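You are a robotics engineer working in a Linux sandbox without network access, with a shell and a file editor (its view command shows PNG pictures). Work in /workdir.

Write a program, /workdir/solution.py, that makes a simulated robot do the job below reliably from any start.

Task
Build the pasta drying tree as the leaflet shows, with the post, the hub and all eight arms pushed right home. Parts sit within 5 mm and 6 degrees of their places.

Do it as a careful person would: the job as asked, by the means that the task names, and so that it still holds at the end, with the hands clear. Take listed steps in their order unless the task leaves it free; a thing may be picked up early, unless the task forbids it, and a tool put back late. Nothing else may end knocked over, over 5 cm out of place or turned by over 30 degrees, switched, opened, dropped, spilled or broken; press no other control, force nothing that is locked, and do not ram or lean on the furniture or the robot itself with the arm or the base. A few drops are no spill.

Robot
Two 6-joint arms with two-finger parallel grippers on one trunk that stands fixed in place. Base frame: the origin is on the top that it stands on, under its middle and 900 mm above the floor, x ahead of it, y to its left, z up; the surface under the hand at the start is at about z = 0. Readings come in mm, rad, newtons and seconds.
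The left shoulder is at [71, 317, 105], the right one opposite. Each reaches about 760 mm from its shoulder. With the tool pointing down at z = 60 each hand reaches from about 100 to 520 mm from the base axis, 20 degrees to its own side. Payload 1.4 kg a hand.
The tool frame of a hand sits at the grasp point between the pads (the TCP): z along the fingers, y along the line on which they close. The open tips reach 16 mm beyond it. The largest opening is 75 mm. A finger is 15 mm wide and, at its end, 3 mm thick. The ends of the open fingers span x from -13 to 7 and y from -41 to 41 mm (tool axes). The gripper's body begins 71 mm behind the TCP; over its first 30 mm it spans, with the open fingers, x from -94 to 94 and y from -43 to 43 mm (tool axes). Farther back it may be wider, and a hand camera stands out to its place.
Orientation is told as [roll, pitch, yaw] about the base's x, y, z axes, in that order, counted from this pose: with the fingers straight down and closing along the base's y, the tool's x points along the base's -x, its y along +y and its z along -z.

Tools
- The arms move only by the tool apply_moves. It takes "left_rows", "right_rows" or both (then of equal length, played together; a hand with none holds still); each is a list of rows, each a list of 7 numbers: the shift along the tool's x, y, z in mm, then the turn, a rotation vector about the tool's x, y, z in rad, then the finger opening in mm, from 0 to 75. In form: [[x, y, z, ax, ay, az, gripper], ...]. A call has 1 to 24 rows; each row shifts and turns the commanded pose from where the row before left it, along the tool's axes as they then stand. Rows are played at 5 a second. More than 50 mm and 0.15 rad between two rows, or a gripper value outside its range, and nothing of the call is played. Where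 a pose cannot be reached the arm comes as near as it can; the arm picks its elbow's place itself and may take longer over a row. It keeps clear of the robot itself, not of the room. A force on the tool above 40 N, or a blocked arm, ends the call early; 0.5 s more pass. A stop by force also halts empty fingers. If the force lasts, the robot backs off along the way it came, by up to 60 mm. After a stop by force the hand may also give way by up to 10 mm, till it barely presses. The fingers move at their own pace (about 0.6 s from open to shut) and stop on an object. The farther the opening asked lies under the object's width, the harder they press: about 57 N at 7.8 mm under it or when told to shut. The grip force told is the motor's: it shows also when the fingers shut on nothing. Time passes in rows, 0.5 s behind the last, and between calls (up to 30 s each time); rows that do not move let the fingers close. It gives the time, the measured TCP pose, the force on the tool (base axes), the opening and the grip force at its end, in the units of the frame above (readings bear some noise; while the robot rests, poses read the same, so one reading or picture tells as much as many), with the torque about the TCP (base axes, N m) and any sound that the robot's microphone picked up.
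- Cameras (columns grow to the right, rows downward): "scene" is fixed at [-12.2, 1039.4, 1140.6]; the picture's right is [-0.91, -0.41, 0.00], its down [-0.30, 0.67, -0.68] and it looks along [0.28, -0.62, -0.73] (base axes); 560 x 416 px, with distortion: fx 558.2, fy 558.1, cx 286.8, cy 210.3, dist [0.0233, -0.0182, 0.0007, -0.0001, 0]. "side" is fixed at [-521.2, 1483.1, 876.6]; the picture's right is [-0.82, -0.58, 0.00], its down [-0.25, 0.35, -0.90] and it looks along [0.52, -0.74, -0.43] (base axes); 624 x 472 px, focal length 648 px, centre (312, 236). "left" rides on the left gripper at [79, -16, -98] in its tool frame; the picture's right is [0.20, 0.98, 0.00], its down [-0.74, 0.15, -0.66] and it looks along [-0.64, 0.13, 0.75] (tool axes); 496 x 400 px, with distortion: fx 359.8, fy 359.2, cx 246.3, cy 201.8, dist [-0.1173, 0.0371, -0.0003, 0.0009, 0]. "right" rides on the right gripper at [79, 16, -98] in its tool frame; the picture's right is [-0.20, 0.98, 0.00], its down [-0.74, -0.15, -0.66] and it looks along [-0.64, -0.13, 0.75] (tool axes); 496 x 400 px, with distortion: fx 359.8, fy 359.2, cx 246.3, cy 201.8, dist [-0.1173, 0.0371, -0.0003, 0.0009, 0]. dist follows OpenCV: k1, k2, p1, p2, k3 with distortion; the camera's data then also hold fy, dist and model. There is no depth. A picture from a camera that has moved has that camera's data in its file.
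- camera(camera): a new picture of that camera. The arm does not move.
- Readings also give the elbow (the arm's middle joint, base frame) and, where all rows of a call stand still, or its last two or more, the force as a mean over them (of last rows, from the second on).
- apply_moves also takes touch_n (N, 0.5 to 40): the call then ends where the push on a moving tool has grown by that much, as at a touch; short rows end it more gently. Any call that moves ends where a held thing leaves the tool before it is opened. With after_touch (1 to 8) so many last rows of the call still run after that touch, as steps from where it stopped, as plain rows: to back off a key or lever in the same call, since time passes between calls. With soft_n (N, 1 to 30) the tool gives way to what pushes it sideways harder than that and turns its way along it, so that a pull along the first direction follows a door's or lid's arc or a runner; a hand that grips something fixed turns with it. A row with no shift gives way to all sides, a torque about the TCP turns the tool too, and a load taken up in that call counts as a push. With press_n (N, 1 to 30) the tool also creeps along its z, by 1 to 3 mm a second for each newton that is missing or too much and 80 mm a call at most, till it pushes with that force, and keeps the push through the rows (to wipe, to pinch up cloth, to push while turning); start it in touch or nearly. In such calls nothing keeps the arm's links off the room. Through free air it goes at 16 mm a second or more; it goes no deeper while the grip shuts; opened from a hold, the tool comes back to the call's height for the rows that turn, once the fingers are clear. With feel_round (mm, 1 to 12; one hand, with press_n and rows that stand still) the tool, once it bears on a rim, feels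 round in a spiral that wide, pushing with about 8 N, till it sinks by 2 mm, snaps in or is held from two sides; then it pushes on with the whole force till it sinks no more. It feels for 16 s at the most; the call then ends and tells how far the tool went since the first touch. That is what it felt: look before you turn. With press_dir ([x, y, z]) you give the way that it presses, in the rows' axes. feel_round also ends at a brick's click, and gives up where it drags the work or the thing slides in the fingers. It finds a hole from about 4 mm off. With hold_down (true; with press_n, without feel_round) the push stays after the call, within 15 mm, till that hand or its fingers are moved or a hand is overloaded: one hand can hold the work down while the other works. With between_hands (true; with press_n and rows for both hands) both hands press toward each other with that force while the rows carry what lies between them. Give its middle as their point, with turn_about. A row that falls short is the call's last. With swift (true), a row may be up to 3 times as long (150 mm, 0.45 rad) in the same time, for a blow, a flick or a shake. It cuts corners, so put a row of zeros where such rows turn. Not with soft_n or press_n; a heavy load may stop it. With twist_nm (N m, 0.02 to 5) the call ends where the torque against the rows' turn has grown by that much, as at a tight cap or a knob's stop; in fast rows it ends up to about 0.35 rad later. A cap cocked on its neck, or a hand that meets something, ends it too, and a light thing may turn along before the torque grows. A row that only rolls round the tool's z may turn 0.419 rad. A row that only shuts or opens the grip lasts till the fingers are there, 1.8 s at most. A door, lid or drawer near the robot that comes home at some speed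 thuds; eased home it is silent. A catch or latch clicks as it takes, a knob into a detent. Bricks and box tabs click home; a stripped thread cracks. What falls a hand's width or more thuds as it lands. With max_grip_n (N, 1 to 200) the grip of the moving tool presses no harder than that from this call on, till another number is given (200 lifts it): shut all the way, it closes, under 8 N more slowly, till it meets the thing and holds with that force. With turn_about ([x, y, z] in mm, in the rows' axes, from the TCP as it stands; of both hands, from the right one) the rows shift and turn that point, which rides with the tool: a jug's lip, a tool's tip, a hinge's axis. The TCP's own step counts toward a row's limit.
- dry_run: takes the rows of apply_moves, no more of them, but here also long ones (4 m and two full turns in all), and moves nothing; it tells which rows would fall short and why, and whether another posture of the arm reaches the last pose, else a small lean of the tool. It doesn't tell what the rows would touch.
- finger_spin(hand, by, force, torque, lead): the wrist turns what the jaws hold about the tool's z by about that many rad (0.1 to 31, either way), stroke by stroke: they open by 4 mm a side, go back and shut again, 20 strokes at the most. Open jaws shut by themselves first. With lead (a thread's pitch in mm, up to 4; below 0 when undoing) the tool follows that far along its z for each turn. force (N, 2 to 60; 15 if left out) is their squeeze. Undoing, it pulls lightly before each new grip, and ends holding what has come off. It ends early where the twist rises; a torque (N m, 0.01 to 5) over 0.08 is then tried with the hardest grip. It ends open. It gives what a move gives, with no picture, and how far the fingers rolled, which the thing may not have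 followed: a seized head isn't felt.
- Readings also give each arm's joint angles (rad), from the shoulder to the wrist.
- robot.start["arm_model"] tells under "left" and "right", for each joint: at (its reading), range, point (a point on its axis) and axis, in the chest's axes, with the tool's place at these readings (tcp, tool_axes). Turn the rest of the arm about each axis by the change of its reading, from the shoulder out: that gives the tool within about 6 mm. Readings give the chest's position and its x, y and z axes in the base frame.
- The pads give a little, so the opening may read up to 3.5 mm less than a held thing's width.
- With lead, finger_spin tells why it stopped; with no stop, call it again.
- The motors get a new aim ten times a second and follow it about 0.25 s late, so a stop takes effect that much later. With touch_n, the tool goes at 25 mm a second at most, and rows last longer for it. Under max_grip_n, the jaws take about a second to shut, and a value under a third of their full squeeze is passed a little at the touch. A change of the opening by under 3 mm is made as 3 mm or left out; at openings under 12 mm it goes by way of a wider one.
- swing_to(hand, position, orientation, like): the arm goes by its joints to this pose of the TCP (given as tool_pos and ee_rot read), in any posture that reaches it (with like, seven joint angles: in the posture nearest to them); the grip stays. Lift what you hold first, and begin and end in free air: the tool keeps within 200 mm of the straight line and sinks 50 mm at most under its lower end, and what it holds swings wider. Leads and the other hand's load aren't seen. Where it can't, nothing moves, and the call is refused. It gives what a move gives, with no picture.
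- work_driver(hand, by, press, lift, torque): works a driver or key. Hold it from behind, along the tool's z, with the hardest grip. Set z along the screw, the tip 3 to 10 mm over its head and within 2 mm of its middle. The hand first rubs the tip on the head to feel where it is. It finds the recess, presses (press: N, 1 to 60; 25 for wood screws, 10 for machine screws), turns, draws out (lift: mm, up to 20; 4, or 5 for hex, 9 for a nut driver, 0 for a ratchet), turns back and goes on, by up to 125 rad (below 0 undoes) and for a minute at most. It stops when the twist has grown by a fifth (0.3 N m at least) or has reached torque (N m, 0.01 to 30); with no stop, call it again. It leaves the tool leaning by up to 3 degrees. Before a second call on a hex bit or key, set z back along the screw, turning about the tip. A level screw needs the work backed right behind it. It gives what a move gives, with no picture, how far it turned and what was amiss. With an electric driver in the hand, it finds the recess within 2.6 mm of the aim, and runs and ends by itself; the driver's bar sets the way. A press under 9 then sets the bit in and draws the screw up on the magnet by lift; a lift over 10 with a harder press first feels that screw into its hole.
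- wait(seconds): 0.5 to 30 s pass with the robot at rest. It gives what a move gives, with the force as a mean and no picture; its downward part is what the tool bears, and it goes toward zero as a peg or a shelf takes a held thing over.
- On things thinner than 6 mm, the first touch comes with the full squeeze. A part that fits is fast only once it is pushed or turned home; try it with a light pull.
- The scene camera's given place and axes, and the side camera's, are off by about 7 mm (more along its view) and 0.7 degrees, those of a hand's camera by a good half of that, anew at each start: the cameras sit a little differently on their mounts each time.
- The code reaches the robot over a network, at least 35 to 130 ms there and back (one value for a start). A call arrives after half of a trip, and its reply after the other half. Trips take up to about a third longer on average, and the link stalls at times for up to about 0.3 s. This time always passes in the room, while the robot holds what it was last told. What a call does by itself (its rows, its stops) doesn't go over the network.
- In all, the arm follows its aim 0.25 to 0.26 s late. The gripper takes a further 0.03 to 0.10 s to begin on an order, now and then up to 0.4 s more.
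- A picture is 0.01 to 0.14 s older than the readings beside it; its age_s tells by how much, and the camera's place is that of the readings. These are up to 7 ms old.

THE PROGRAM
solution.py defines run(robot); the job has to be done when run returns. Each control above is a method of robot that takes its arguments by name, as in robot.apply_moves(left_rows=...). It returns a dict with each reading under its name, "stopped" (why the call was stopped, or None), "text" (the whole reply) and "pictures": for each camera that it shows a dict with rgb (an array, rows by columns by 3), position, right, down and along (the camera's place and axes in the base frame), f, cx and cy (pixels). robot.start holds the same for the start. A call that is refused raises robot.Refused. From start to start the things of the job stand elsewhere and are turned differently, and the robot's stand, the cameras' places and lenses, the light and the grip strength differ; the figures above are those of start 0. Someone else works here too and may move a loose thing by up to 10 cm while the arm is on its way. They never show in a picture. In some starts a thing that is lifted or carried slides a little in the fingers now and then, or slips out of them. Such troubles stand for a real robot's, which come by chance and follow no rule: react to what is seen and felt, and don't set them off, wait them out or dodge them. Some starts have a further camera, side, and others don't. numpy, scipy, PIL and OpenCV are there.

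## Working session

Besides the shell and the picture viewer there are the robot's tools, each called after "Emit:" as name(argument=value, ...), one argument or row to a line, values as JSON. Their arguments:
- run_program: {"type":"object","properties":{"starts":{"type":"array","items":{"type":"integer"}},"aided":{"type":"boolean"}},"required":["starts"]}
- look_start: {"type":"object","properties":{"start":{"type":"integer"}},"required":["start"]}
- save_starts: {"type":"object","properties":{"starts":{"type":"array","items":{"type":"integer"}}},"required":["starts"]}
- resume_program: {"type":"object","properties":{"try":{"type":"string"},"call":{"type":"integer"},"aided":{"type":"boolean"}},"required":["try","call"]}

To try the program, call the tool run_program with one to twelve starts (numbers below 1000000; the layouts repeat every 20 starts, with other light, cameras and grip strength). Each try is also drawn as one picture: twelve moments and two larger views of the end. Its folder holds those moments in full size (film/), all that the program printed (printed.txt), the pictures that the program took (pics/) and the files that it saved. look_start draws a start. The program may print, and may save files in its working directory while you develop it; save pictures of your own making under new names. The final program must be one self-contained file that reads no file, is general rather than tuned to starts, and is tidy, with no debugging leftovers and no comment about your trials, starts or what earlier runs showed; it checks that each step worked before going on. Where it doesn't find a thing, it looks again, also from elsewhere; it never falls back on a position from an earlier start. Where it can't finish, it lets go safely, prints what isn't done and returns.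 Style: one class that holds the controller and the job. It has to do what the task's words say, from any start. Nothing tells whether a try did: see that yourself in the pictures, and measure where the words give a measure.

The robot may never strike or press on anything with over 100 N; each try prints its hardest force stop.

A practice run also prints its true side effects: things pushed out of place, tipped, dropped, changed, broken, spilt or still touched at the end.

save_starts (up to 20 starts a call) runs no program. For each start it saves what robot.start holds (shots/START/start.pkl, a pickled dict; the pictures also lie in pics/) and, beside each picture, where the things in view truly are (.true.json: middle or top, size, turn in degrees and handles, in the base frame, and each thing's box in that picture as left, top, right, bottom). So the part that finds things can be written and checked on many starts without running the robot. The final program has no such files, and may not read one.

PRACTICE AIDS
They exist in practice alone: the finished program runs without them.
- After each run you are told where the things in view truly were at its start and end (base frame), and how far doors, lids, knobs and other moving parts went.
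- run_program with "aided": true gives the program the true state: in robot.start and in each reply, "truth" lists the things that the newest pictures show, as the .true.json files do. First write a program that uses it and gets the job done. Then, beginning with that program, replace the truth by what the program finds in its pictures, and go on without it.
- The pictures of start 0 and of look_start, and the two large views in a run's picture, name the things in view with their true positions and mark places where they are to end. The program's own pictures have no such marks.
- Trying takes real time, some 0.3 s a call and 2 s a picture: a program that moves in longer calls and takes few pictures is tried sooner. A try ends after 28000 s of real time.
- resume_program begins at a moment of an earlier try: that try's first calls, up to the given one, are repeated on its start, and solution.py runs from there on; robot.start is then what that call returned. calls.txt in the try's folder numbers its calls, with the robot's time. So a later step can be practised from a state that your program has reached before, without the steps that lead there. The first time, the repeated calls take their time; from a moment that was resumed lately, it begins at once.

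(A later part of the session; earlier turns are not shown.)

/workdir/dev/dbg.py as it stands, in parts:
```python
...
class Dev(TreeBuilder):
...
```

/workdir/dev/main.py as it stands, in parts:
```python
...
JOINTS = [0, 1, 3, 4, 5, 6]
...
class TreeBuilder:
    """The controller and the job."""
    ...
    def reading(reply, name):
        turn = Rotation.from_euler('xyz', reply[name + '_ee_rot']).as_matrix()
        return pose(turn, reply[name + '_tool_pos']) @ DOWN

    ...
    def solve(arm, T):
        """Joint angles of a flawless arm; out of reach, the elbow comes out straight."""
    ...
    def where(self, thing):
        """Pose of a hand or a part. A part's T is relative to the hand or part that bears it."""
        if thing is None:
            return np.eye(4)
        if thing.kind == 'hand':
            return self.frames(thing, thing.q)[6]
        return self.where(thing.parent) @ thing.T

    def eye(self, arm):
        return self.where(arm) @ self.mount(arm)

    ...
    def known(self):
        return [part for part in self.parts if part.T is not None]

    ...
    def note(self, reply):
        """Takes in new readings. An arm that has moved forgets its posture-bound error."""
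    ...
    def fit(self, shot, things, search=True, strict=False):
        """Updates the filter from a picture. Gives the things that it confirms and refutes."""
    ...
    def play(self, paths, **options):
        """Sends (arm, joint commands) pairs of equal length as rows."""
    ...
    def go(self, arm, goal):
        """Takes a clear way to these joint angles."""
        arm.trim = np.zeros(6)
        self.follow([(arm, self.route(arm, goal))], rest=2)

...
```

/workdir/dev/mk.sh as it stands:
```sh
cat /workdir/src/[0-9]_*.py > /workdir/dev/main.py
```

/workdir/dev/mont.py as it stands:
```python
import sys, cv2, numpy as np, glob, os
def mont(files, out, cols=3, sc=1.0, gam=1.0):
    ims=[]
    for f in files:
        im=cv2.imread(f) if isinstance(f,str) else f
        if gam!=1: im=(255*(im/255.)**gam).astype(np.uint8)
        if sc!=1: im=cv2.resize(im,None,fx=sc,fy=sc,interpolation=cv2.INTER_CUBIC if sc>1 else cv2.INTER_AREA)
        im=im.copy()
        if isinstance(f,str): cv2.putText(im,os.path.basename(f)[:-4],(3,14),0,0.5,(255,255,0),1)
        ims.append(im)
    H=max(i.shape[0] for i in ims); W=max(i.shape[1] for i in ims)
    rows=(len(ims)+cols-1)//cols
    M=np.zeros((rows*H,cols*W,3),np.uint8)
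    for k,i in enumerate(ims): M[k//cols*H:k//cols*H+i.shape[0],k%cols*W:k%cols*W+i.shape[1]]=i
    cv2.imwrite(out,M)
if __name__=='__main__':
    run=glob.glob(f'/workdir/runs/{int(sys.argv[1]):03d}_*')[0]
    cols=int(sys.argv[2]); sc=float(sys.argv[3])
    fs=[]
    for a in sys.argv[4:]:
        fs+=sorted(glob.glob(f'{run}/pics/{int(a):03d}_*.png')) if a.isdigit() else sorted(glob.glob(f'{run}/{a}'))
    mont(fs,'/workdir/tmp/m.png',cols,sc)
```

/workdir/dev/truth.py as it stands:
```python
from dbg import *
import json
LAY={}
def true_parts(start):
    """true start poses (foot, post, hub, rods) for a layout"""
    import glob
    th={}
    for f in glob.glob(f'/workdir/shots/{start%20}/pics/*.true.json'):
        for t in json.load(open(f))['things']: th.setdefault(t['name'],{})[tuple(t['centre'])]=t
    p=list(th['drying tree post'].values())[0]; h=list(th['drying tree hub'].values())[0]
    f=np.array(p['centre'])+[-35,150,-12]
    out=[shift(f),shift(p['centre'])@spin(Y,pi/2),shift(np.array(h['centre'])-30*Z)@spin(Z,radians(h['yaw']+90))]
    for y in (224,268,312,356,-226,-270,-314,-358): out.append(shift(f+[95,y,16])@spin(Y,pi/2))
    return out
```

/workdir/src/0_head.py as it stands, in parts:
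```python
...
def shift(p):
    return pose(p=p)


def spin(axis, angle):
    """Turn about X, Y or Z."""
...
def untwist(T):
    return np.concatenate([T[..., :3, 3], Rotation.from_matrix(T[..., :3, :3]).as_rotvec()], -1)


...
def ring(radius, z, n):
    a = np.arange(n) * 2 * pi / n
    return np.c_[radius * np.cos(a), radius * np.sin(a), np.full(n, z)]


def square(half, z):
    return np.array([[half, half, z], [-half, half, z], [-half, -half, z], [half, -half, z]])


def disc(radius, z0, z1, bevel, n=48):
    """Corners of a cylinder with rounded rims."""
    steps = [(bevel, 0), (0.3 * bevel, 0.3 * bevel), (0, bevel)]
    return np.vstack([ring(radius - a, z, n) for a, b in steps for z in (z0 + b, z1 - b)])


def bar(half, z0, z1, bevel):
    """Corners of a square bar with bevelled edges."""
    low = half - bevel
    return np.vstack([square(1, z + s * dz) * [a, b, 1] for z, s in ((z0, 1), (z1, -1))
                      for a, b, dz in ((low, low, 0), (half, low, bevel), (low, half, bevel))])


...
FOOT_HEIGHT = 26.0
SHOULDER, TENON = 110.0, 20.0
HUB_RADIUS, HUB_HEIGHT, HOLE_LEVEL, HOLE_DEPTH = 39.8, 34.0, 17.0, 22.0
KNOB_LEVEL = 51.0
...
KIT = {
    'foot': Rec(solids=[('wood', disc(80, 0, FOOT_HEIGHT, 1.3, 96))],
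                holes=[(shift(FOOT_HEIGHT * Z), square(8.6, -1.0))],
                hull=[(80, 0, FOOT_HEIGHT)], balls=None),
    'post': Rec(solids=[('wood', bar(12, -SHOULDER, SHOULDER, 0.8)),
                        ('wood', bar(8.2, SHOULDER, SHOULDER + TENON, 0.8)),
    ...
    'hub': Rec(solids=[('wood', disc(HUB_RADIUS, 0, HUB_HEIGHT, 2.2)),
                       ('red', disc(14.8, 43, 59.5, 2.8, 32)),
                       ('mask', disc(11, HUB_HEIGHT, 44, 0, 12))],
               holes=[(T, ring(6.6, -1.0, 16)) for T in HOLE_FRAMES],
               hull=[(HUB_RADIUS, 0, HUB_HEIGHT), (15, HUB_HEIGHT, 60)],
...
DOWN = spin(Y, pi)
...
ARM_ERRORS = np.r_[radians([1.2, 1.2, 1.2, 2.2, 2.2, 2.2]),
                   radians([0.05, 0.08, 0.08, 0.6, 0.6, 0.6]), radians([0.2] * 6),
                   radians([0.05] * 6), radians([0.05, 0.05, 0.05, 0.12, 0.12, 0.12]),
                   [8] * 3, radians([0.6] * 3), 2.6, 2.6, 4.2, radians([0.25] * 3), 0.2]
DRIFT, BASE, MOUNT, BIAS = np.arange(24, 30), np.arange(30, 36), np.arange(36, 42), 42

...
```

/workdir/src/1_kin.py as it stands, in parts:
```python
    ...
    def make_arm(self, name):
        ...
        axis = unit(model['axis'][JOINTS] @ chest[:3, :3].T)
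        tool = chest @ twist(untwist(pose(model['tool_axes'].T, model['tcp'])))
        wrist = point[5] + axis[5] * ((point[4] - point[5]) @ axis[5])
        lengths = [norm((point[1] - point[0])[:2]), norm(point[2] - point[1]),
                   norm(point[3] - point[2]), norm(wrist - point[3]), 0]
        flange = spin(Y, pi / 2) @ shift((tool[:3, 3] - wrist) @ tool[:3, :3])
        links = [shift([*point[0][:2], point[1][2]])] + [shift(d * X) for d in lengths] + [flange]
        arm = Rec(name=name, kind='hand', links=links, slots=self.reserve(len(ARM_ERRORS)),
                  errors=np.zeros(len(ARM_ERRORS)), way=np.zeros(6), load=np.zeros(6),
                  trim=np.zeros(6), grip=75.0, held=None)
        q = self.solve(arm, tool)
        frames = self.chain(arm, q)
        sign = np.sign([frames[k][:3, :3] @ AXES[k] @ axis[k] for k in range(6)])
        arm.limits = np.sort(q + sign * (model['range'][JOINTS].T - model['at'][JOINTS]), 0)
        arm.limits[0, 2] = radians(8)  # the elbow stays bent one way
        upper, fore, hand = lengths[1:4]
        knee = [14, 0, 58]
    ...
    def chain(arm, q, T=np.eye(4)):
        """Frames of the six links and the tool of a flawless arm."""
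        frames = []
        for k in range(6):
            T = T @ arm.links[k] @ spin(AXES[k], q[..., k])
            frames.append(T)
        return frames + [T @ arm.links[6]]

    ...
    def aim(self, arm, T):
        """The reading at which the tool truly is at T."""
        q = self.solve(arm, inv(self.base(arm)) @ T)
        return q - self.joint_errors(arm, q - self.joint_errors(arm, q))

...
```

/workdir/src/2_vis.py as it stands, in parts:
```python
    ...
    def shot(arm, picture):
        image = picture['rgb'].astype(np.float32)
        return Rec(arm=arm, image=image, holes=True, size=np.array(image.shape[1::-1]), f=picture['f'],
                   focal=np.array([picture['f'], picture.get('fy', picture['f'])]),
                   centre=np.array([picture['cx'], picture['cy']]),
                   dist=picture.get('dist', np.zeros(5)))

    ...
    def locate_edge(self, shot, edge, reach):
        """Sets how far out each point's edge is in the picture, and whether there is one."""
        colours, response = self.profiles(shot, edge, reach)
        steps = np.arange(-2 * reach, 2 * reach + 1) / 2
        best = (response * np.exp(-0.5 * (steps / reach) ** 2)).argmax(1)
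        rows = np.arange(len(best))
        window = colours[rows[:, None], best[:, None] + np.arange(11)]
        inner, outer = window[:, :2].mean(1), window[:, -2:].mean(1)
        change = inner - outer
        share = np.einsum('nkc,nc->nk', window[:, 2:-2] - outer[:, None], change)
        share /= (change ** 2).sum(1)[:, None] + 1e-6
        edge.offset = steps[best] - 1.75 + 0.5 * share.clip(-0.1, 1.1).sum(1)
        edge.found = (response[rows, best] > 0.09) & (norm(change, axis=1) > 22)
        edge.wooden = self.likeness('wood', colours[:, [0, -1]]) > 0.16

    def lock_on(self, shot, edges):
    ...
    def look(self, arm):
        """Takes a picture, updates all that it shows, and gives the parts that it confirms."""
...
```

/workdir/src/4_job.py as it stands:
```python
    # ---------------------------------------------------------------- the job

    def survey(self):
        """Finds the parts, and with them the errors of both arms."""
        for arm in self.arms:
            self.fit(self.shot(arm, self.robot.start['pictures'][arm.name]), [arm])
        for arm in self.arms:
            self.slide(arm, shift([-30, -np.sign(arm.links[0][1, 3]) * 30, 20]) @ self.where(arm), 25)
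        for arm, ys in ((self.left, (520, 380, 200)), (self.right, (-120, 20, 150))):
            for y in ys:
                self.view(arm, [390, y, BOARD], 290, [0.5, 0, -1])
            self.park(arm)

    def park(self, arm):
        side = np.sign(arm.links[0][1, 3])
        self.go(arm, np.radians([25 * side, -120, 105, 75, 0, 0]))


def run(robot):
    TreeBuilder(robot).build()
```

View /workdir/tmp/m.png

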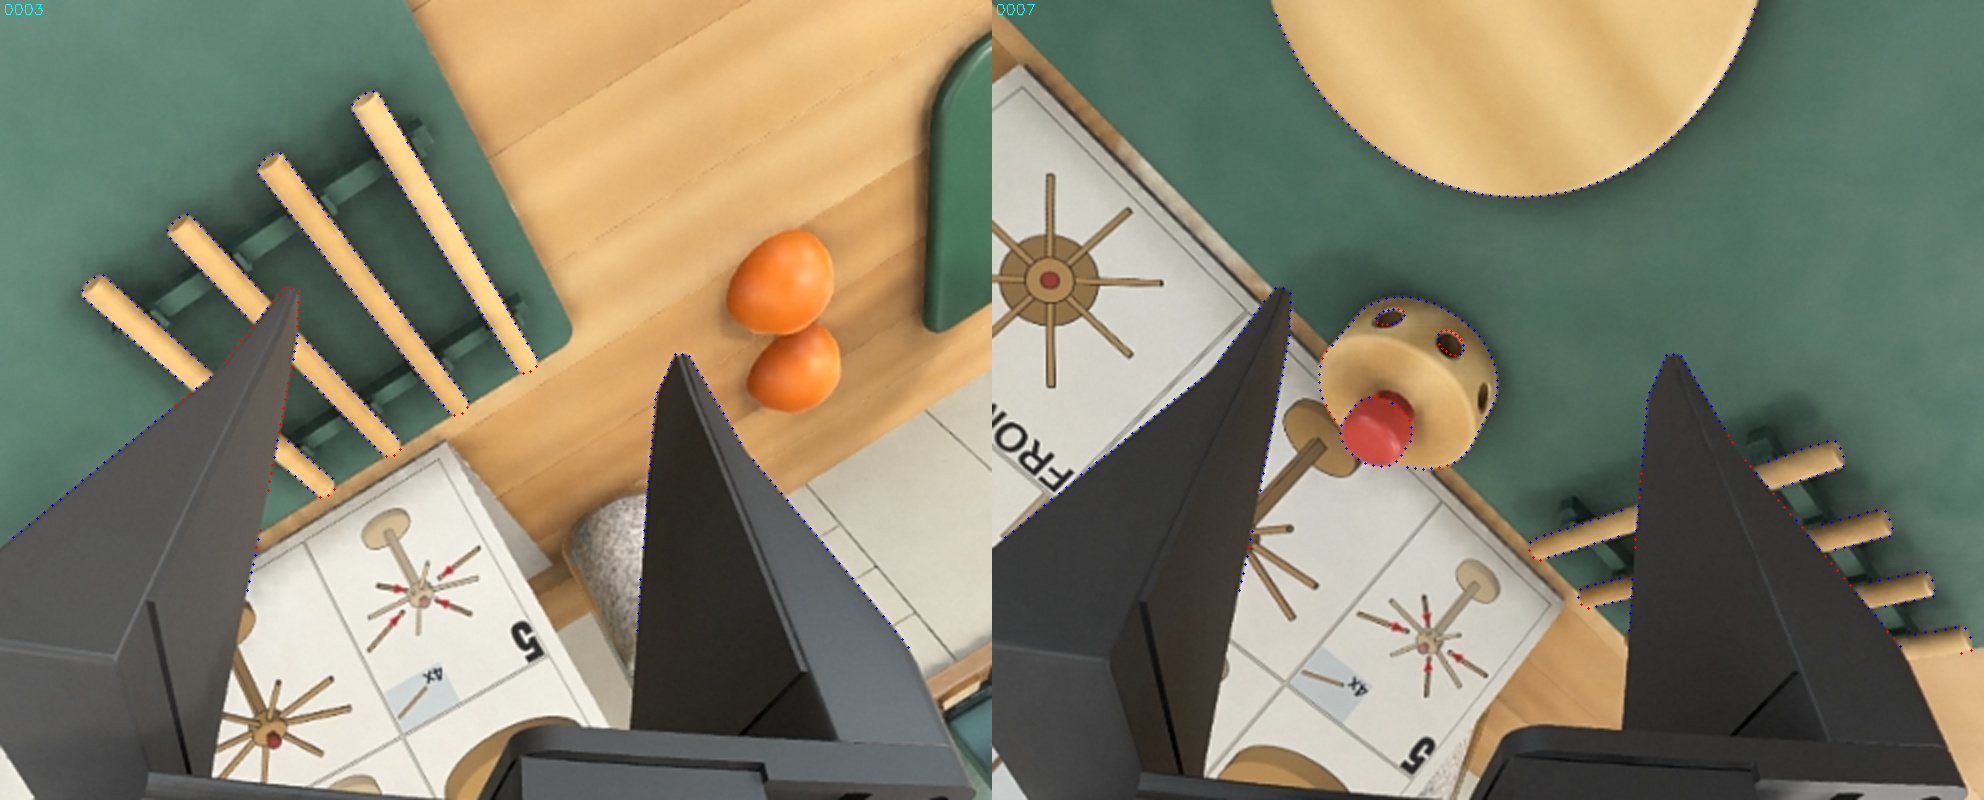

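```bash
cd /workdir && export OMP_NUM_THREADS=1 && python - <<'E'
s=open('src/0_head.py').read()
s=s.replace("39.8, 34.0, 17.0, 22.0","40.0, 34.0, 18.2, 22.0")
s=s.replace("disc(80, 0, FOOT_HEIGHT, 1.3, 96)","disc(80, 0, FOOT_HEIGHT, 2, 96)").replace("square(8.6, -1.0)","square(8.3, -0.6)")
s=s.replace("bar(12, -SHOULDER, SHOULDER, 0.8)","bar(12, -SHOULDER, SHOULDER, 1.1)").replace("disc(14.8, 43, 59.5, 2.8, 32)","disc(14.8, 42, 59.3, 2.8, 32)").replace("ring(6.6, -1.0, 16)","ring(6.5, -1.6, 16)").replace("HUB_HEIGHT, 44, 0","HUB_HEIGHT, 43, 0")
open('src/0_head.py','w').write(s)
E
sh dev/mk.sh; cat > tmp/t2.py <<'E'
import sys; sys.path.insert(0,'/workdir/dev')
from truth import *
os.chdir('/workdir/tmp')
log=pickle.load(open(f'/workdir/runs/{sys.argv[1]}/log.pkl','rb'))
class R:
    start=log[0][2]; Refused=Exception
    def camera(camera): return R.cur
b=Dev(R); TP=true_parts(int(sys.argv[1].split('start')[1]))
for arm in b.arms: b.fit(b.shot(arm,R.start['pictures'][arm.name]),[arm])
for name,kw,r in log[1:]:
    if name=='camera' and kw['camera'] in('left','right'):
        arm=getattr(b,kw['camera']); e0=arm.errors.copy(); C=b.cov[np.ix_(arm.slots,arm.slots)]
        R.cur=r; b.look(arm); d=arm.errors-e0
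        print('   chi2 %.1f bias %.2f'%(d@inv(C)@d,arm.errors[BIAS]),'eye',b.eye(arm)[:3,3],'q',np.degrees(arm.q))
        for p in b.known():
            print('      ',p.name,min((b.where(p)[:3,3]-T[:3,3] for T in TP),key=norm))
    elif 'left_tool_pos' in r: b.note(r)
E
python tmp/t2.py 008_start1 | head -24; python - <<'E'
import sys; sys.path.insert(0,'/workdir/dev')
from mont import *
mont(['/workdir/tmp/ov/%04d.jpg'%k for k in (1,2)],'/workdir/tmp/m.png',2,1)
E
```

```text
look 1 l rod3:new rod4:new rod5:new rod6:new  2.8s
   chi2 0.8 bias -0.15 eye [235.87 522.36 299.25] q [ 26.72 -83.14  67.76  92.27  10.51  65.97]
       rod 3 [-13.97  -9.47  -3.19]
       rod 4 [-13.2  -11.34  -5.95]
       rod 5 [-13.94  -7.88  -2.73]
       rod 6 [-13.85  -6.53  -2.49]
look 2 l rod3:14.0 rod4:15.2 rod5:13.4 rod6:13.0  1.4s
   chi2 14.1 bias -0.33 eye [268.01 387.62 246.53] q [ 38.76 -75.02  72.76  95.59 -22.5  -11.42]
       rod 3 [ -1.62 -12.73  -4.38]
       rod 4 [ -3.02 -15.42  -6.53]
       rod 5 [  0.24 -10.28  -2.48]
       rod 6 [ 2.13 -8.05 -0.2 ]
look 3 l hub2:new rod5:17.0 rod6:17.2  3.0s
   chi2 43.1 bias -0.32 eye [241.06 198.59 246.88] q [  0.59 -93.48  87.8   83.76 -13.35 -35.49]
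       hub 2 [ -7.12   1.4  -13.28]
       rod 3 [ -8.85 -15.61   0.46]
       rod 4 [ -9.91 -17.98   0.54]
       rod 5 [ -8.11 -13.58   1.03]
       rod 6 [ -7.65 -11.49   1.73]
look 4 r post1:new rod7:new rod8:new rod9:new rod10:new  2.7s
   chi2 0.9 bias 0.18 eye [ 236.5  -132.56  278.22] q [ 23.3  -79.19  67.05  96.45   4.93  32.81]
       post 1 [12.91  7.45 -3.17]
       hub 2 [ -7.12   1.4  -13.28]
       rod 3 [ -8.85 -15.61   0.46]
```

View /workdir/tmp/m.png

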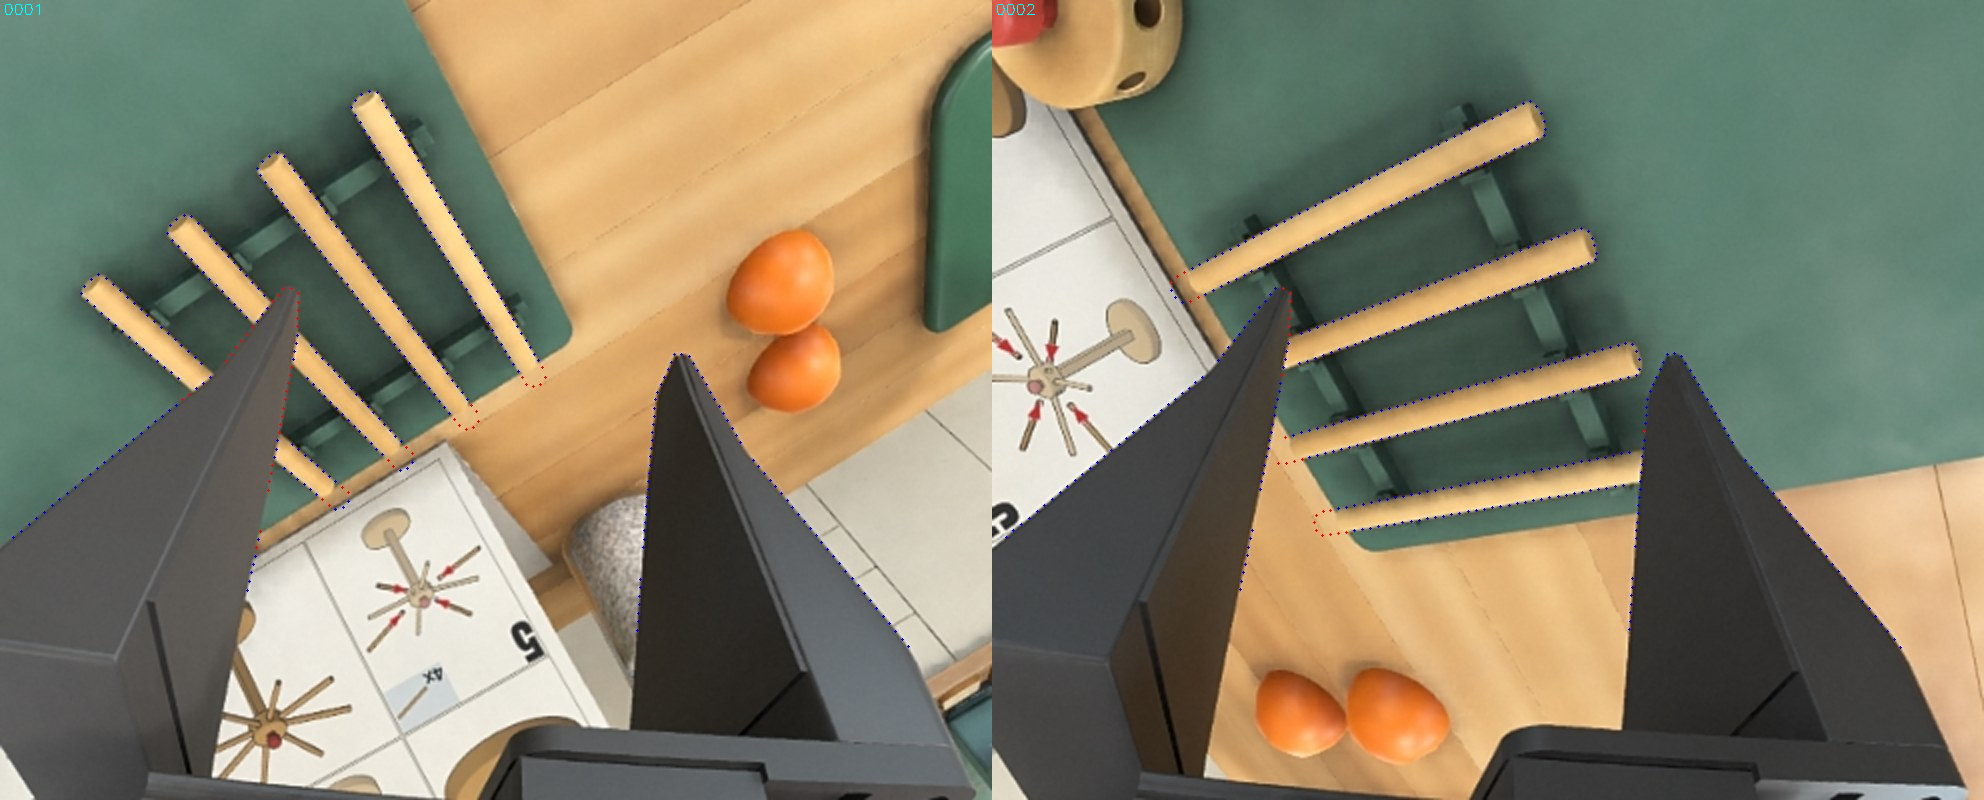

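```bash
cd /workdir && export OMP_NUM_THREADS=1 && python - <<'E'
s=open('src/2_vis.py').read()
s=s.replace("""        edge.found = (response[rows, best] > 0.09) & (norm(change, axis=1) > 22)
""","""        found = (response[rows, best] > 0.09) & (norm(change, axis=1) > 22)
        edge.found = found & (sum(np.roll(found, k) for k in range(-3, 4)) >= 6)
""")
open('src/2_vis.py','w').write(s)
s=open('src/0_head.py').read()
s=s.replace("""DRIFT, BASE""","""USUAL_ERRORS = np.r_[np.zeros(6), radians([0, 0.04, 0.04, 0.45, 0.75, 0.3]),
                     radians([0, 0, 0, 0.1, 0.15, 0.05]), radians([-0.09, -0.04, 0, 0, 0, -0.02]),
                     np.zeros(19)]
DRIFT, BASE""").replace("radians([0.05, 0.08, 0.08, 0.6, 0.6, 0.6]), radians([0.2] * 6),","radians([0.05, 0.08, 0.08, 0.2, 0.35, 0.6]), radians([0.15] * 6),")
open('src/0_head.py','w').write(s)
s=open('src/1_kin.py').read()
s=s.replace("errors=np.zeros(len(ARM_ERRORS))","errors=USUAL_ERRORS.copy()")
open('src/1_kin.py','w').write(s)
s=open('src/4_job.py').read()
s=s.replace("290, [0.5, 0, -1]","270, [0, 0, -1]")
open('src/4_job.py','w').write(s)
E
sh dev/mk.sh; python tmp/t2.py 008_start1 | grep -v '^      rod [4589]'
cat > solution.py <<'E'
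import sys; sys.path.insert(0,'/workdir/dev')
from dbg import *
@guard
def run(robot,box):
    b=Dev(robot); box.append(b)
    arm=b.right
    T=shift([330,-200,220])@spin(Y,-0.6)@DOWN
    b.go(arm,b.aim(arm,T)); q0=arm.goal
    rng=np.random.default_rng(1)
    def cmd(qs,tag):
        b.play([(arm,np.array(qs))]); 
        d=untwist(inv(b.chain(arm,arm.sent)[6])@b.chain(arm,arm.q)[6])
        print(tag,'cmd',np.degrees(arm.sent-q0),'q-cmd',np.degrees(arm.q-arm.sent),'xyz',d[:3],'t',b.reply['time_s'])
    for k in range(16): cmd([q0+radians(0.08*k)*np.array([1,1,1,1,1,1])],'ramp')
    for k in range(8):
        g=q0+radians(rng.normal(size=6)*0.3); cmd([g+radians(1.2),g+radians(1.2),g],'step')
    for k in range(8):
        g=q0+radians(rng.normal(size=6)*0.3); cmd([g+radians(a) for a in (1,1,-.8,-.8,.6,.6,-.45,-.45,.3,.3,-.15,-.15,0)],'dither')
    for k in range(8):
        g=q0+radians(rng.normal(size=6)*0.3); cmd([g+radians(a) for a in (1.2,1.2,1,.8,.6,.4,.2,0)],'slow')
    for k in range(8):
        g=q0+radians(rng.normal(size=6)*0.3); cmd([g+radians(a)*np.array([1,1,-1,1,1,1]) for a in (1.2,1.2,0)],'step2')
    for k in range(3):
        cmd([g],'still')
E
```

```text
look 1 l rod3:new rod4:new rod5:new rod6:new  2.6s
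   chi2 0.2 bias -0.03 eye [232.04 521.57 301.86] q [ 26.72 -83.14  67.76  92.27  10.51  65.97]
       rod 3 [-13.02 -11.97  -3.08]
       rod 4 [-12.47 -13.06  -5.63]
       rod 5 [-12.7  -11.29  -2.88]
       rod 6 [-11.95 -11.62  -3.96]
look 2 l rod3:7.9 rod4:7.4 rod5:7.9 rod6:7.9  1.7s
   chi2 4.1 bias -0.03 eye [264.19 380.5  252.66] q [ 38.76 -75.02  72.76  95.59 -22.5  -11.42]
       rod 3 [-1.43 -7.74 -3.86]
       rod 4 [-2.44 -8.22 -4.42]
       rod 5 [-0.11 -7.38 -3.48]
       rod 6 [ 1.25 -7.01 -2.92]
look 3 l hub2:new rod3:10.3 rod5:10.4 rod6:10.7  2.8s
   chi2 3.4 bias -0.03 eye [247.61 195.65 254.65] q [  0.59 -93.48  87.8   83.76 -13.35 -35.49]
       hub 2 [ 5.16 -4.44 -4.27]
       rod 3 [ 3.29 -4.77 -2.56]
       rod 4 [ 3.16 -4.94 -2.44]
       rod 5 [ 3.54 -4.63 -2.78]
       rod 6 [ 3.87 -4.48 -3.14]
look 4 r post1:new rod7:new rod8:new rod9:new rod10:new  2.2s
   chi2 0.5 bias 0.10 eye [ 237.01 -133.    277.9 ] q [ 23.3  -79.19  67.05  96.45   4.93  32.81]
       post 1 [ 9.54  6.71 -4.32]
       hub 2 [ 5.16 -4.44 -4.27]
       rod 3 [ 3.29 -4.77 -2.56]
       rod 4 [ 3.16 -4.94 -2.44]
       rod 5 [ 3.54 -4.63 -2.78]
       rod 6 [ 3.87 -4.48 -3.14]
       rod 7 [-2.25  1.25 -3.24]
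       rod 8 [-0.55  1.12 -1.57]
       rod 9 [-4.48  1.61 -2.55]
       rod 10 [ 2.37  2.   -3.32]
look 5 r post1:9.0 rod7:9.7 rod8:10.0 rod9:11.3 rod10:8.6  1.2s
   chi2 3.0 bias 0.21 eye [244.49   4.18 312.02] q [ 36.67 -79.58  64.7   84.43   8.35  75.45]
       post 1 [ 3.99  3.18 -2.35]
       hub 2 [ 5.16 -4.44 -4.27]
       rod 3 [ 3.29 -4.77 -2.56]
       rod 4 [ 3.16 -4.94 -2.44]
       rod 5 [ 3.54 -4.63 -2.78]
       rod 6 [ 3.87 -4.48 -3.14]
       rod 7 [ 1.08  0.19 -3.87]
       rod 8 [ 1.34  1.06 -3.3 ]
       rod 9 [ 1.09 -0.75 -4.54]
       rod 10 [ 1.44  1.93 -2.66]
look 6 r foot0:new post1:7.5 hub2:12.9  2.1s
   chi2 6.6 bias 0.07 eye [252.16 131.97 263.63] q [ 51.27 -67.61  64.68  71.53   7.34 106.97]
       foot 0 [ 1.5  -4.87 -0.13]
       post 1 [ 0.81 -5.59 -0.37]
       hub 2 [ 4.91 -4.47 -2.24]
       rod 3 [ 4.83 -3.75 -1.71]
       rod 4 [ 5.03 -3.85 -1.82]
       rod 5 [ 4.73 -3.67 -1.74]
       rod 6 [ 4.71 -3.6  -1.87]
       rod 7 [ 0.64 -6.31 -1.23]
       rod 8 [ 0.88 -5.98 -1.01]
       rod 9 [ 0.65 -6.64 -1.46]
       rod 10 [ 0.92 -5.71 -0.66]
```

Emit:
run_program(
  starts=[1],
)

```text
start 1: the program ran to its end; ended at 80 s after 52 calls; force stops 0; side effects: none; picture: runs/009_start1/film.png
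truly, at the start (base frame, mm): drying tree post middle [360.0, 20.0, 20.0], turned -90.0 degrees; drying tree hub middle [485.0, 276.0, 38.0], turned 10.0 degrees; drying arm middle [420.0, 394.0, 24.0], turned -90.0 degrees; drying arm middle [420.0, 438.0, 24.0], turned -90.0 degrees; drying arm middle [420.0, 482.0, 24.0], turned -90.0 degrees; drying arm middle [420.0, 526.0, 24.0], turned -90.0 degrees; drying arm middle [420.0, -56.0, 24.0], turned -90.0 degrees; drying arm middle [420.0, -100.0, 24.0], turned -90.0 degrees; drying arm middle [420.0, -144.0, 24.0], turned -90.0 degrees; drying arm middle [420.0, -188.0, 24.0], turned -90.0 degrees; green pastry board middle [365.0, 170.0, 12.0], turned -90.0 degrees; drying tree foot middle [325.0, 170.0, 21.0], turned -90.0 degrees; pasta dough piece middle [320.0, -410.0, 8.0], turned 100.0 degrees; drying tree leaflet middle [640.0, 250.0, 133.0], turned -90.0 degrees; salad spinner lid middle [658.0, -270.0, 143.0], turned to -0.0 degrees (shut 0.0, open 100.0); spinner basket middle [660.0, -270.0, 57.0], turned to 0.0 degrees (shut 0.0, open 360.0)
truly, at the end (base frame, mm): drying tree post middle [360.0, 20.0, 20.0], turned -90.0 degrees; drying tree hub middle [485.0, 276.0, 38.0], turned 10.0 degrees; drying arm middle [420.0, 394.0, 24.0], turned -90.0 degrees; drying arm middle [420.0, 438.0, 24.0], turned -90.0 degrees; drying arm middle [420.0, 482.0, 24.0], turned -90.0 degrees; drying arm middle [420.0, 526.0, 24.0], turned -90.0 degrees; drying arm middle [420.0, -56.0, 24.0], turned -90.0 degrees; drying arm middle [420.0, -100.0, 24.0], turned -90.0 degrees; drying arm middle [420.0, -144.0, 24.0], turned -90.0 degrees; drying arm middle [420.0, -188.0, 24.0], turned -90.0 degrees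; green pastry board middle [365.0, 170.0, 12.0], turned -90.0 degrees; drying tree foot middle [325.0, 170.0, 21.0], turned -90.0 degrees; drying tree leaflet middle [640.0, 250.0, 133.0], turned -90.0 degrees; pasta dough piece middle [320.0, -410.0, 8.0], turned 100.0 degrees; salad spinner lid middle [658.0, -270.0, 143.0], turned to -0.0 degrees (shut 0.0, open 100.0); spinner basket middle [660.0, -270.0, 57.0], turned to 0.0 degrees (shut 0.0, open 360.0)
truly, parts that move: salad spinner lid turns from 0 (shut) to 100 (open) degrees: -0 at the start, -0 to -0 on the way, -0 at the end; spinner basket turns from 0 (shut) to 360 (open) degrees: 0 at the start, 0 to 0 on the way, 0 at the end
] q-cmd [ 0.1   0.25 -0.33  0.18 -0.06  0.07] xyz [-0.64  0.66 -0.15] t 46.8
dither cmd [ 0.26  0.08 -0.03 -0.08  0.32 -0.68] q-cmd [ 0.41  0.39 -0.36  0.2  -0.15  0.27] xyz [-0.21  2.15  0.17] t 50.0
slow cmd [-0.04  0.01 -0.43  0.1  -0.2   0.26] q-cmd [ 0.19  0.27 -0.08  0.5   0.21  0.5 ] xyz [2.36 1.29 0.46] t 52.2
slow cmd [-0.04  0.2   0.37  0.11 -0.26 -0.45] q-cmd [ 0.29  0.35 -0.3   0.52 -0.    0.42] xyz [1.29 1.42 0.02] t 54.4
slow cmd [ 0.53 -0.03 -0.21  0.04 -0.06  0.26] q-cmd [ 0.29  0.42 -0.22  0.49  0.13  0.42] xyz [1.79 1.81 0.58] t 56.6
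slow cmd [ 0.01  0.   -0.21  0.14 -0.31  0.2 ] q-cmd [0.16 0.02 0.06 0.28 0.1  0.36] xyz [ 1.71  0.8  -0.1 ] t 58.8
slow cmd [ 0.46 -0.46 -0.74  0.19  0.76 -0.3 ] q-cmd [ 0.15  0.23 -0.06  0.31  0.11  0.36] xyz [1.49 1.03 0.5 ] t 61.0
slow cmd [-0.38  0.18 -0.25 -0.15 -0.1   0.16] q-cmd [ 0.2   0.4  -0.38  0.49  0.36  0.35] xyz [1.07 2.14 0.01] t 63.2
slow cmd [-0.12  0.08 -0.05 -0.25 -0.1  -0.29] q-cmd [0.33 0.07 0.17 0.37 0.1  0.48] xyz [2.97 1.47 0.3 ] t 65.4
slow cmd [ 0.   -0.34 -0.33  0.44 -0.02 -0.02] q-cmd [ 0.26 -0.18  0.17  0.25 -0.    0.44] xyz [ 1.97  0.8  -0.72] t 67.6
step2 cmd [ 0.15 -0.13 -0.07  0.13  0.08 -0.35] q-cmd [ 0.14  0.1  -0.29  0.67  0.18  0.29] xyz [ 1.58  0.64 -1.19] t 68.8
step2 cmd [ 0.25 -0.18 -0.32 -0.27 -0.12  0.49] q-cmd [ 0.01  0.43 -0.68  0.9   0.22  0.33] xyz [ 0.74  0.5  -0.94] t 69.9
step2 cmd [-0.35  0.05 -0.64 -0.    0.27 -0.07] q-cmd [ 0.12  0.09 -0.45  0.74  0.12  0.37] xyz [ 0.94  0.48 -1.78] t 71.1
step2 cmd [-0.19  0.07  0.21  0.2   0.59  0.06] q-cmd [ 0.28 -0.16  0.18  0.04  0.1   0.41] xyz [ 1.44  1.5  -0.47] t 72.3
step2 cmd [-0.18 -0.04 -0.02  0.03 -0.01  0.05] q-cmd [ 0.46 -0.   -0.04  0.29  0.11  0.54] xyz [ 1.67  2.45 -0.87] t 73.5
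step2 cmd [-0.5   0.25 -0.17 -0.35  0.19  0.4 ] q-cmd [ 0.47  0.09 -0.12  0.42 -0.04  0.71] xyz [ 1.79  2.13 -0.71] t 74.7
step2 cmd [ 0.15  0.05 -0.28  0.86  0.26 -0.34] q-cmd [ 0.5   0.05 -0.21  0.52 -0.18  0.81] xyz [ 1.51  1.84 -1.3 ] t 75.9
step2 cmd [-0.23  0.03 -0.47  0.05 -0.14  0.37] q-cmd [ 0.37  0.12 -0.31  0.71 -0.05  0.78] xyz [ 1.78  1.43 -1.33] t 77.1
still cmd [-0.23  0.03 -0.47  0.05 -0.14  0.37] q-cmd [ 0.36  0.09 -0.26  0.69 -0.04  0.77] xyz [ 1.92  1.33 -1.3 ] t 77.9
still cmd [-0.23  0.03 -0.47  0.05 -0.14  0.37] q-cmd [ 0.36  0.09 -0.26  0.69 -0.04  0.77] xyz [ 1.92  1.33 -1.3 ] t 78.7
still cmd [-0.23  0.03 -0.47  0.05 -0.14  0.37] q-cmd [ 0.36  0.09 -0.26  0.69 -0.04  0.77] xyz [ 1.92  1.33 -1.3 ] t 79.5
```

```bash
cd /workdir && head -32 runs/009_start1/printed.txt; python - <<'E'
import pickle,numpy as np,sys
sys.path.insert(0,'dev')
from dbg import *
log=pickle.load(open('runs/009_start1/log.pkl','rb'))
class R: start=log[0][2]; Refused=Exception
b=TreeBuilder(R); arm=b.right
D=[]
for n,kw,r in log[2:]:
    q=b.solve(arm,b.reading(r,'right')); j=np.array(r['right_joint angles'])[JOINTS]
    D.append(np.r_[q,j])
D=np.degrees(D); D-=D[0]
print(D[:20]); s=np.sign((D[:,:6]*D[:,6:]).sum(0)); print(s,(D[:,:6]-s*D[:,6:]).std(0))
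E
```

```text
ramp cmd [0. 0. 0. 0. 0. 0.] q-cmd [ 0.09  0.35 -0.03  0.25  0.34 -0.04] xyz [1.7  1.26 1.25] t 3.0
ramp cmd [0.08 0.08 0.08 0.08 0.08 0.08] q-cmd [ 0.21 -0.    0.27  0.15  0.05  0.06] xyz [2.29 0.65 0.59] t 3.8
ramp cmd [0.16 0.16 0.16 0.16 0.16 0.16] q-cmd [-0.04  0.18  0.06  0.11  0.18 -0.17] xyz [1.04 0.05 0.98] t 4.6
ramp cmd [0.24 0.24 0.24 0.24 0.24 0.24] q-cmd [ 0.08  0.1  -0.08 -0.01  0.01 -0.2 ] xyz [-0.2   0.45  0.15] t 5.4
ramp cmd [0.32 0.32 0.32 0.32 0.32 0.32] q-cmd [-0.03 -0.05  0.16 -0.16 -0.04 -0.35] xyz [ 0.08 -0.46  0.45] t 6.2
ramp cmd [0.4 0.4 0.4 0.4 0.4 0.4] q-cmd [-0.04  0.22 -0.22  0.02  0.05 -0.25] xyz [-0.79  0.14  0.33] t 7.0
ramp cmd [0.48 0.48 0.48 0.48 0.48 0.48] q-cmd [-0.06 -0.04  0.23 -0.12  0.05 -0.41] xyz [ 0.61 -0.55  0.72] t 7.8
ramp cmd [0.56 0.56 0.56 0.56 0.56 0.56] q-cmd [ 0.04 -0.14  0.28 -0.18 -0.05 -0.36] xyz [ 0.57 -0.34  0.42] t 8.6
ramp cmd [0.64 0.64 0.64 0.64 0.64 0.64] q-cmd [-0.04  0.09  0.03 -0.08  0.02 -0.4 ] xyz [-0.08 -0.24  0.63] t 9.4
ramp cmd [0.72 0.72 0.72 0.72 0.72 0.72] q-cmd [ 0.12 -0.08  0.15 -0.16  0.   -0.31] xyz [0.21 0.38 0.11] t 10.2
ramp cmd [0.8 0.8 0.8 0.8 0.8 0.8] q-cmd [ 0.06  0.06 -0.1  -0.01 -0.15  0.03] xyz [-0.58  0.09 -0.06] t 11.0
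ramp cmd [0.88 0.88 0.88 0.88 0.88 0.88] q-cmd [-0.03 -0.02 -0.02 -0.19 -0.08 -0.14] xyz [-0.99 -0.09 -0.  ] t 11.8
ramp cmd [0.96 0.96 0.96 0.96 0.96 0.96] q-cmd [-0.06 -0.12  0.12 -0.21 -0.02 -0.11] xyz [-0.45 -0.27  0.05] t 12.6
ramp cmd [1.04 1.04 1.04 1.04 1.04 1.04] q-cmd [-0.1  -0.09  0.05 -0.15  0.05 -0.19] xyz [-0.52 -0.34 -0.1 ] t 13.3
ramp cmd [1.12 1.12 1.12 1.12 1.12 1.12] q-cmd [ 0.07  0.12 -0.25  0.18 -0.13 -0.2 ] xyz [-0.48 -0.11 -0.44] t 14.1
ramp cmd [1.2 1.2 1.2 1.2 1.2 1.2] q-cmd [-0.02  0.12 -0.38  0.18 -0.16 -0.26] xyz [-1.29 -0.48 -0.83] t 14.9
step cmd [ 0.1   0.25  0.1  -0.39  0.27  0.13] q-cmd [0.28 0.14 0.03 0.39 0.03 0.43] xyz [2.28 1.16 0.25] t 16.1
step cmd [-0.16  0.17  0.11  0.09  0.01  0.16] q-cmd [ 0.15  0.58 -0.56  0.88  0.33  0.59] xyz [1.74 1.68 0.01] t 17.3
step cmd [-0.22 -0.05 -0.14  0.18  0.01 -0.09] q-cmd [ 0.21 -0.21  0.53  0.16  0.25  0.5 ] xyz [3.66 1.03 0.43] t 18.5
step cmd [-0.23 -0.08  0.   -0.08  0.39  0.3 ] q-cmd [-0.26  0.22 -0.07  0.43  0.61  0.08] xyz [1.81 0.   0.61] t 19.7
step cmd [-0.81 -0.57 -0.05 -0.13  0.06  0.07] q-cmd [-0.04  0.55 -0.39  0.38  0.3   0.1 ] xyz [0.39 0.94 1.02] t 20.9
step cmd [ 0.64 -0.33 -0.11  0.61  0.19  0.2 ] q-cmd [ 0.34  0.34 -0.28  0.56  0.04  0.49] xyz [ 1.68  1.71 -0.03] t 22.1
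step cmd [-0.15 -0.49  0.05  0.03 -0.37 -0.2 ] q-cmd [-0.01 -0.13  0.31  0.05  0.37  0.05] xyz [2.   0.49 0.29] t 23.3
step cmd [-0.02 -0.28 -0.03  0.03  0.01 -0.15] q-cmd [-0.21  0.54 -0.16  0.41  0.49  0.11] xyz [1.61 0.32 1.86] t 24.5
dither cmd [ 0.18  0.27  0.1  -0.25  0.22 -0.15] q-cmd [ 0.19  0.37 -0.56  0.39 -0.04  0.22] xyz [-0.7  1.2 -0.6] t 27.7
dither cmd [ 0.26 -0.32  0.27 -0.01 -0.37 -0.09] q-cmd [-0.04  0.24 -0.21  0.18  0.15  0.01] xyz [0.   0.36 0.32] t 30.9
dither cmd [ 0.02  0.08 -0.29 -0.33  0.06 -0.14] q-cmd [ 0.04  0.    0.05 -0.05  0.04 -0.16] xyz [0.18 0.21 0.18] t 34.0
dither cmd [ 0.07  0.23 -0.49  0.08  0.37 -0.09] q-cmd [ 0.05  0.13 -0.27  0.21  0.1   0.19] xyz [-0.24  0.73 -0.52] t 37.2
dither cmd [-0.24  0.23  0.08  0.27 -0.1  -0.44] q-cmd [ 0.03 -0.15  0.04  0.13 -0.09  0.06] xyz [ 0.48 -0.43 -0.69] t 40.4
dither cmd [-0.03 -0.13  0.23  0.06 -0.49 -0.36] q-cmd [ 0.16  0.14 -0.28  0.24  0.01  0.13] xyz [-0.1   0.88 -0.59] t 43.6
dither cmd [ 0.27  0.2  -0.19 -0.    0.13  0.14] q-cmd [ 0.1   0.25 -0.33  0.18 -0.06  0.07] xyz [-0.64  0.66 -0.15] t 46.8
dither cmd [ 0.26  0.08 -0.03 -0.08  0.32 -0.68] q-cmd [ 0.41  0.39 -0.36  0.2  -0.15  0.27] xyz [-0.21  2.15  0.17] t 50.0
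[[ 0.    0.    0.    0.    0.    0.    0.    0.    0.    0.    0.    0.  ]
 [ 0.2  -0.27  0.38 -0.02 -0.21  0.18  0.17 -0.29  0.29  0.    0.06  0.11]
 [ 0.02 -0.02  0.25  0.02 -0.    0.03  0.06 -0.11  0.17  0.    0.06  0.  ]
 [ 0.23 -0.01  0.19 -0.02 -0.09  0.09  0.17  0.    0.06  0.    0.06  0.11]
 [ 0.2  -0.09  0.52 -0.09 -0.06  0.01  0.17 -0.11  0.4   0.    0.06  0.11]
 [ 0.27  0.27  0.21  0.17  0.1   0.19  0.17  0.23  0.17  0.23 -0.23  0.11]
 [ 0.32  0.08  0.74  0.11  0.19  0.11  0.29  0.11  0.69  0.23 -0.23  0.11]
 [ 0.5   0.07  0.87  0.13  0.17  0.25  0.46  0.11  0.8   0.23 -0.23  0.23]
 [ 0.51  0.38  0.71  0.31  0.32  0.28  0.46  0.29  0.57  0.34 -0.4   0.23]
 [ 0.75  0.29  0.9   0.31  0.38  0.45  0.8   0.29  0.8   0.34 -0.4   0.52]
 [ 0.77  0.51  0.73  0.54  0.3   0.87  0.69  0.52  0.69  0.52 -0.4   0.8 ]
 [ 0.76  0.51  0.89  0.44  0.46  0.79  0.8   0.52  0.8   0.52 -0.4   0.8 ]
 [ 0.81  0.49  1.11  0.5   0.6   0.89  0.8   0.52  1.09  0.52 -0.63  0.92]
 [ 0.85  0.59  1.12  0.64  0.74  0.89  0.86  0.63  0.97  0.74 -0.74  0.92]
 [ 1.09  0.89  0.91  1.05  0.65  0.96  1.09  0.92  0.8   1.09 -0.74  0.92]
 [ 1.09  0.96  0.86  1.13  0.7   0.98  1.09  0.92  0.8   1.09 -0.74  0.92]
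 [ 0.29  0.03  0.17 -0.25 -0.05  0.61  0.29  0.    0.06 -0.17  0.    0.57]
 [-0.1   0.4  -0.42  0.72 -0.01  0.8   0.    0.29 -0.4   0.74  0.06  0.8 ]
 [-0.11 -0.61  0.42  0.09 -0.08  0.46 -0.11 -0.57  0.29  0.11  0.    0.4 ]
 [-0.59 -0.21 -0.03  0.1   0.65  0.43 -0.52 -0.17 -0.11  0.23 -0.63  0.52]]
[ 1.  1.  1.  1. -1.  1.] [0.05 0.05 0.05 0.05 0.06 0.05]
```

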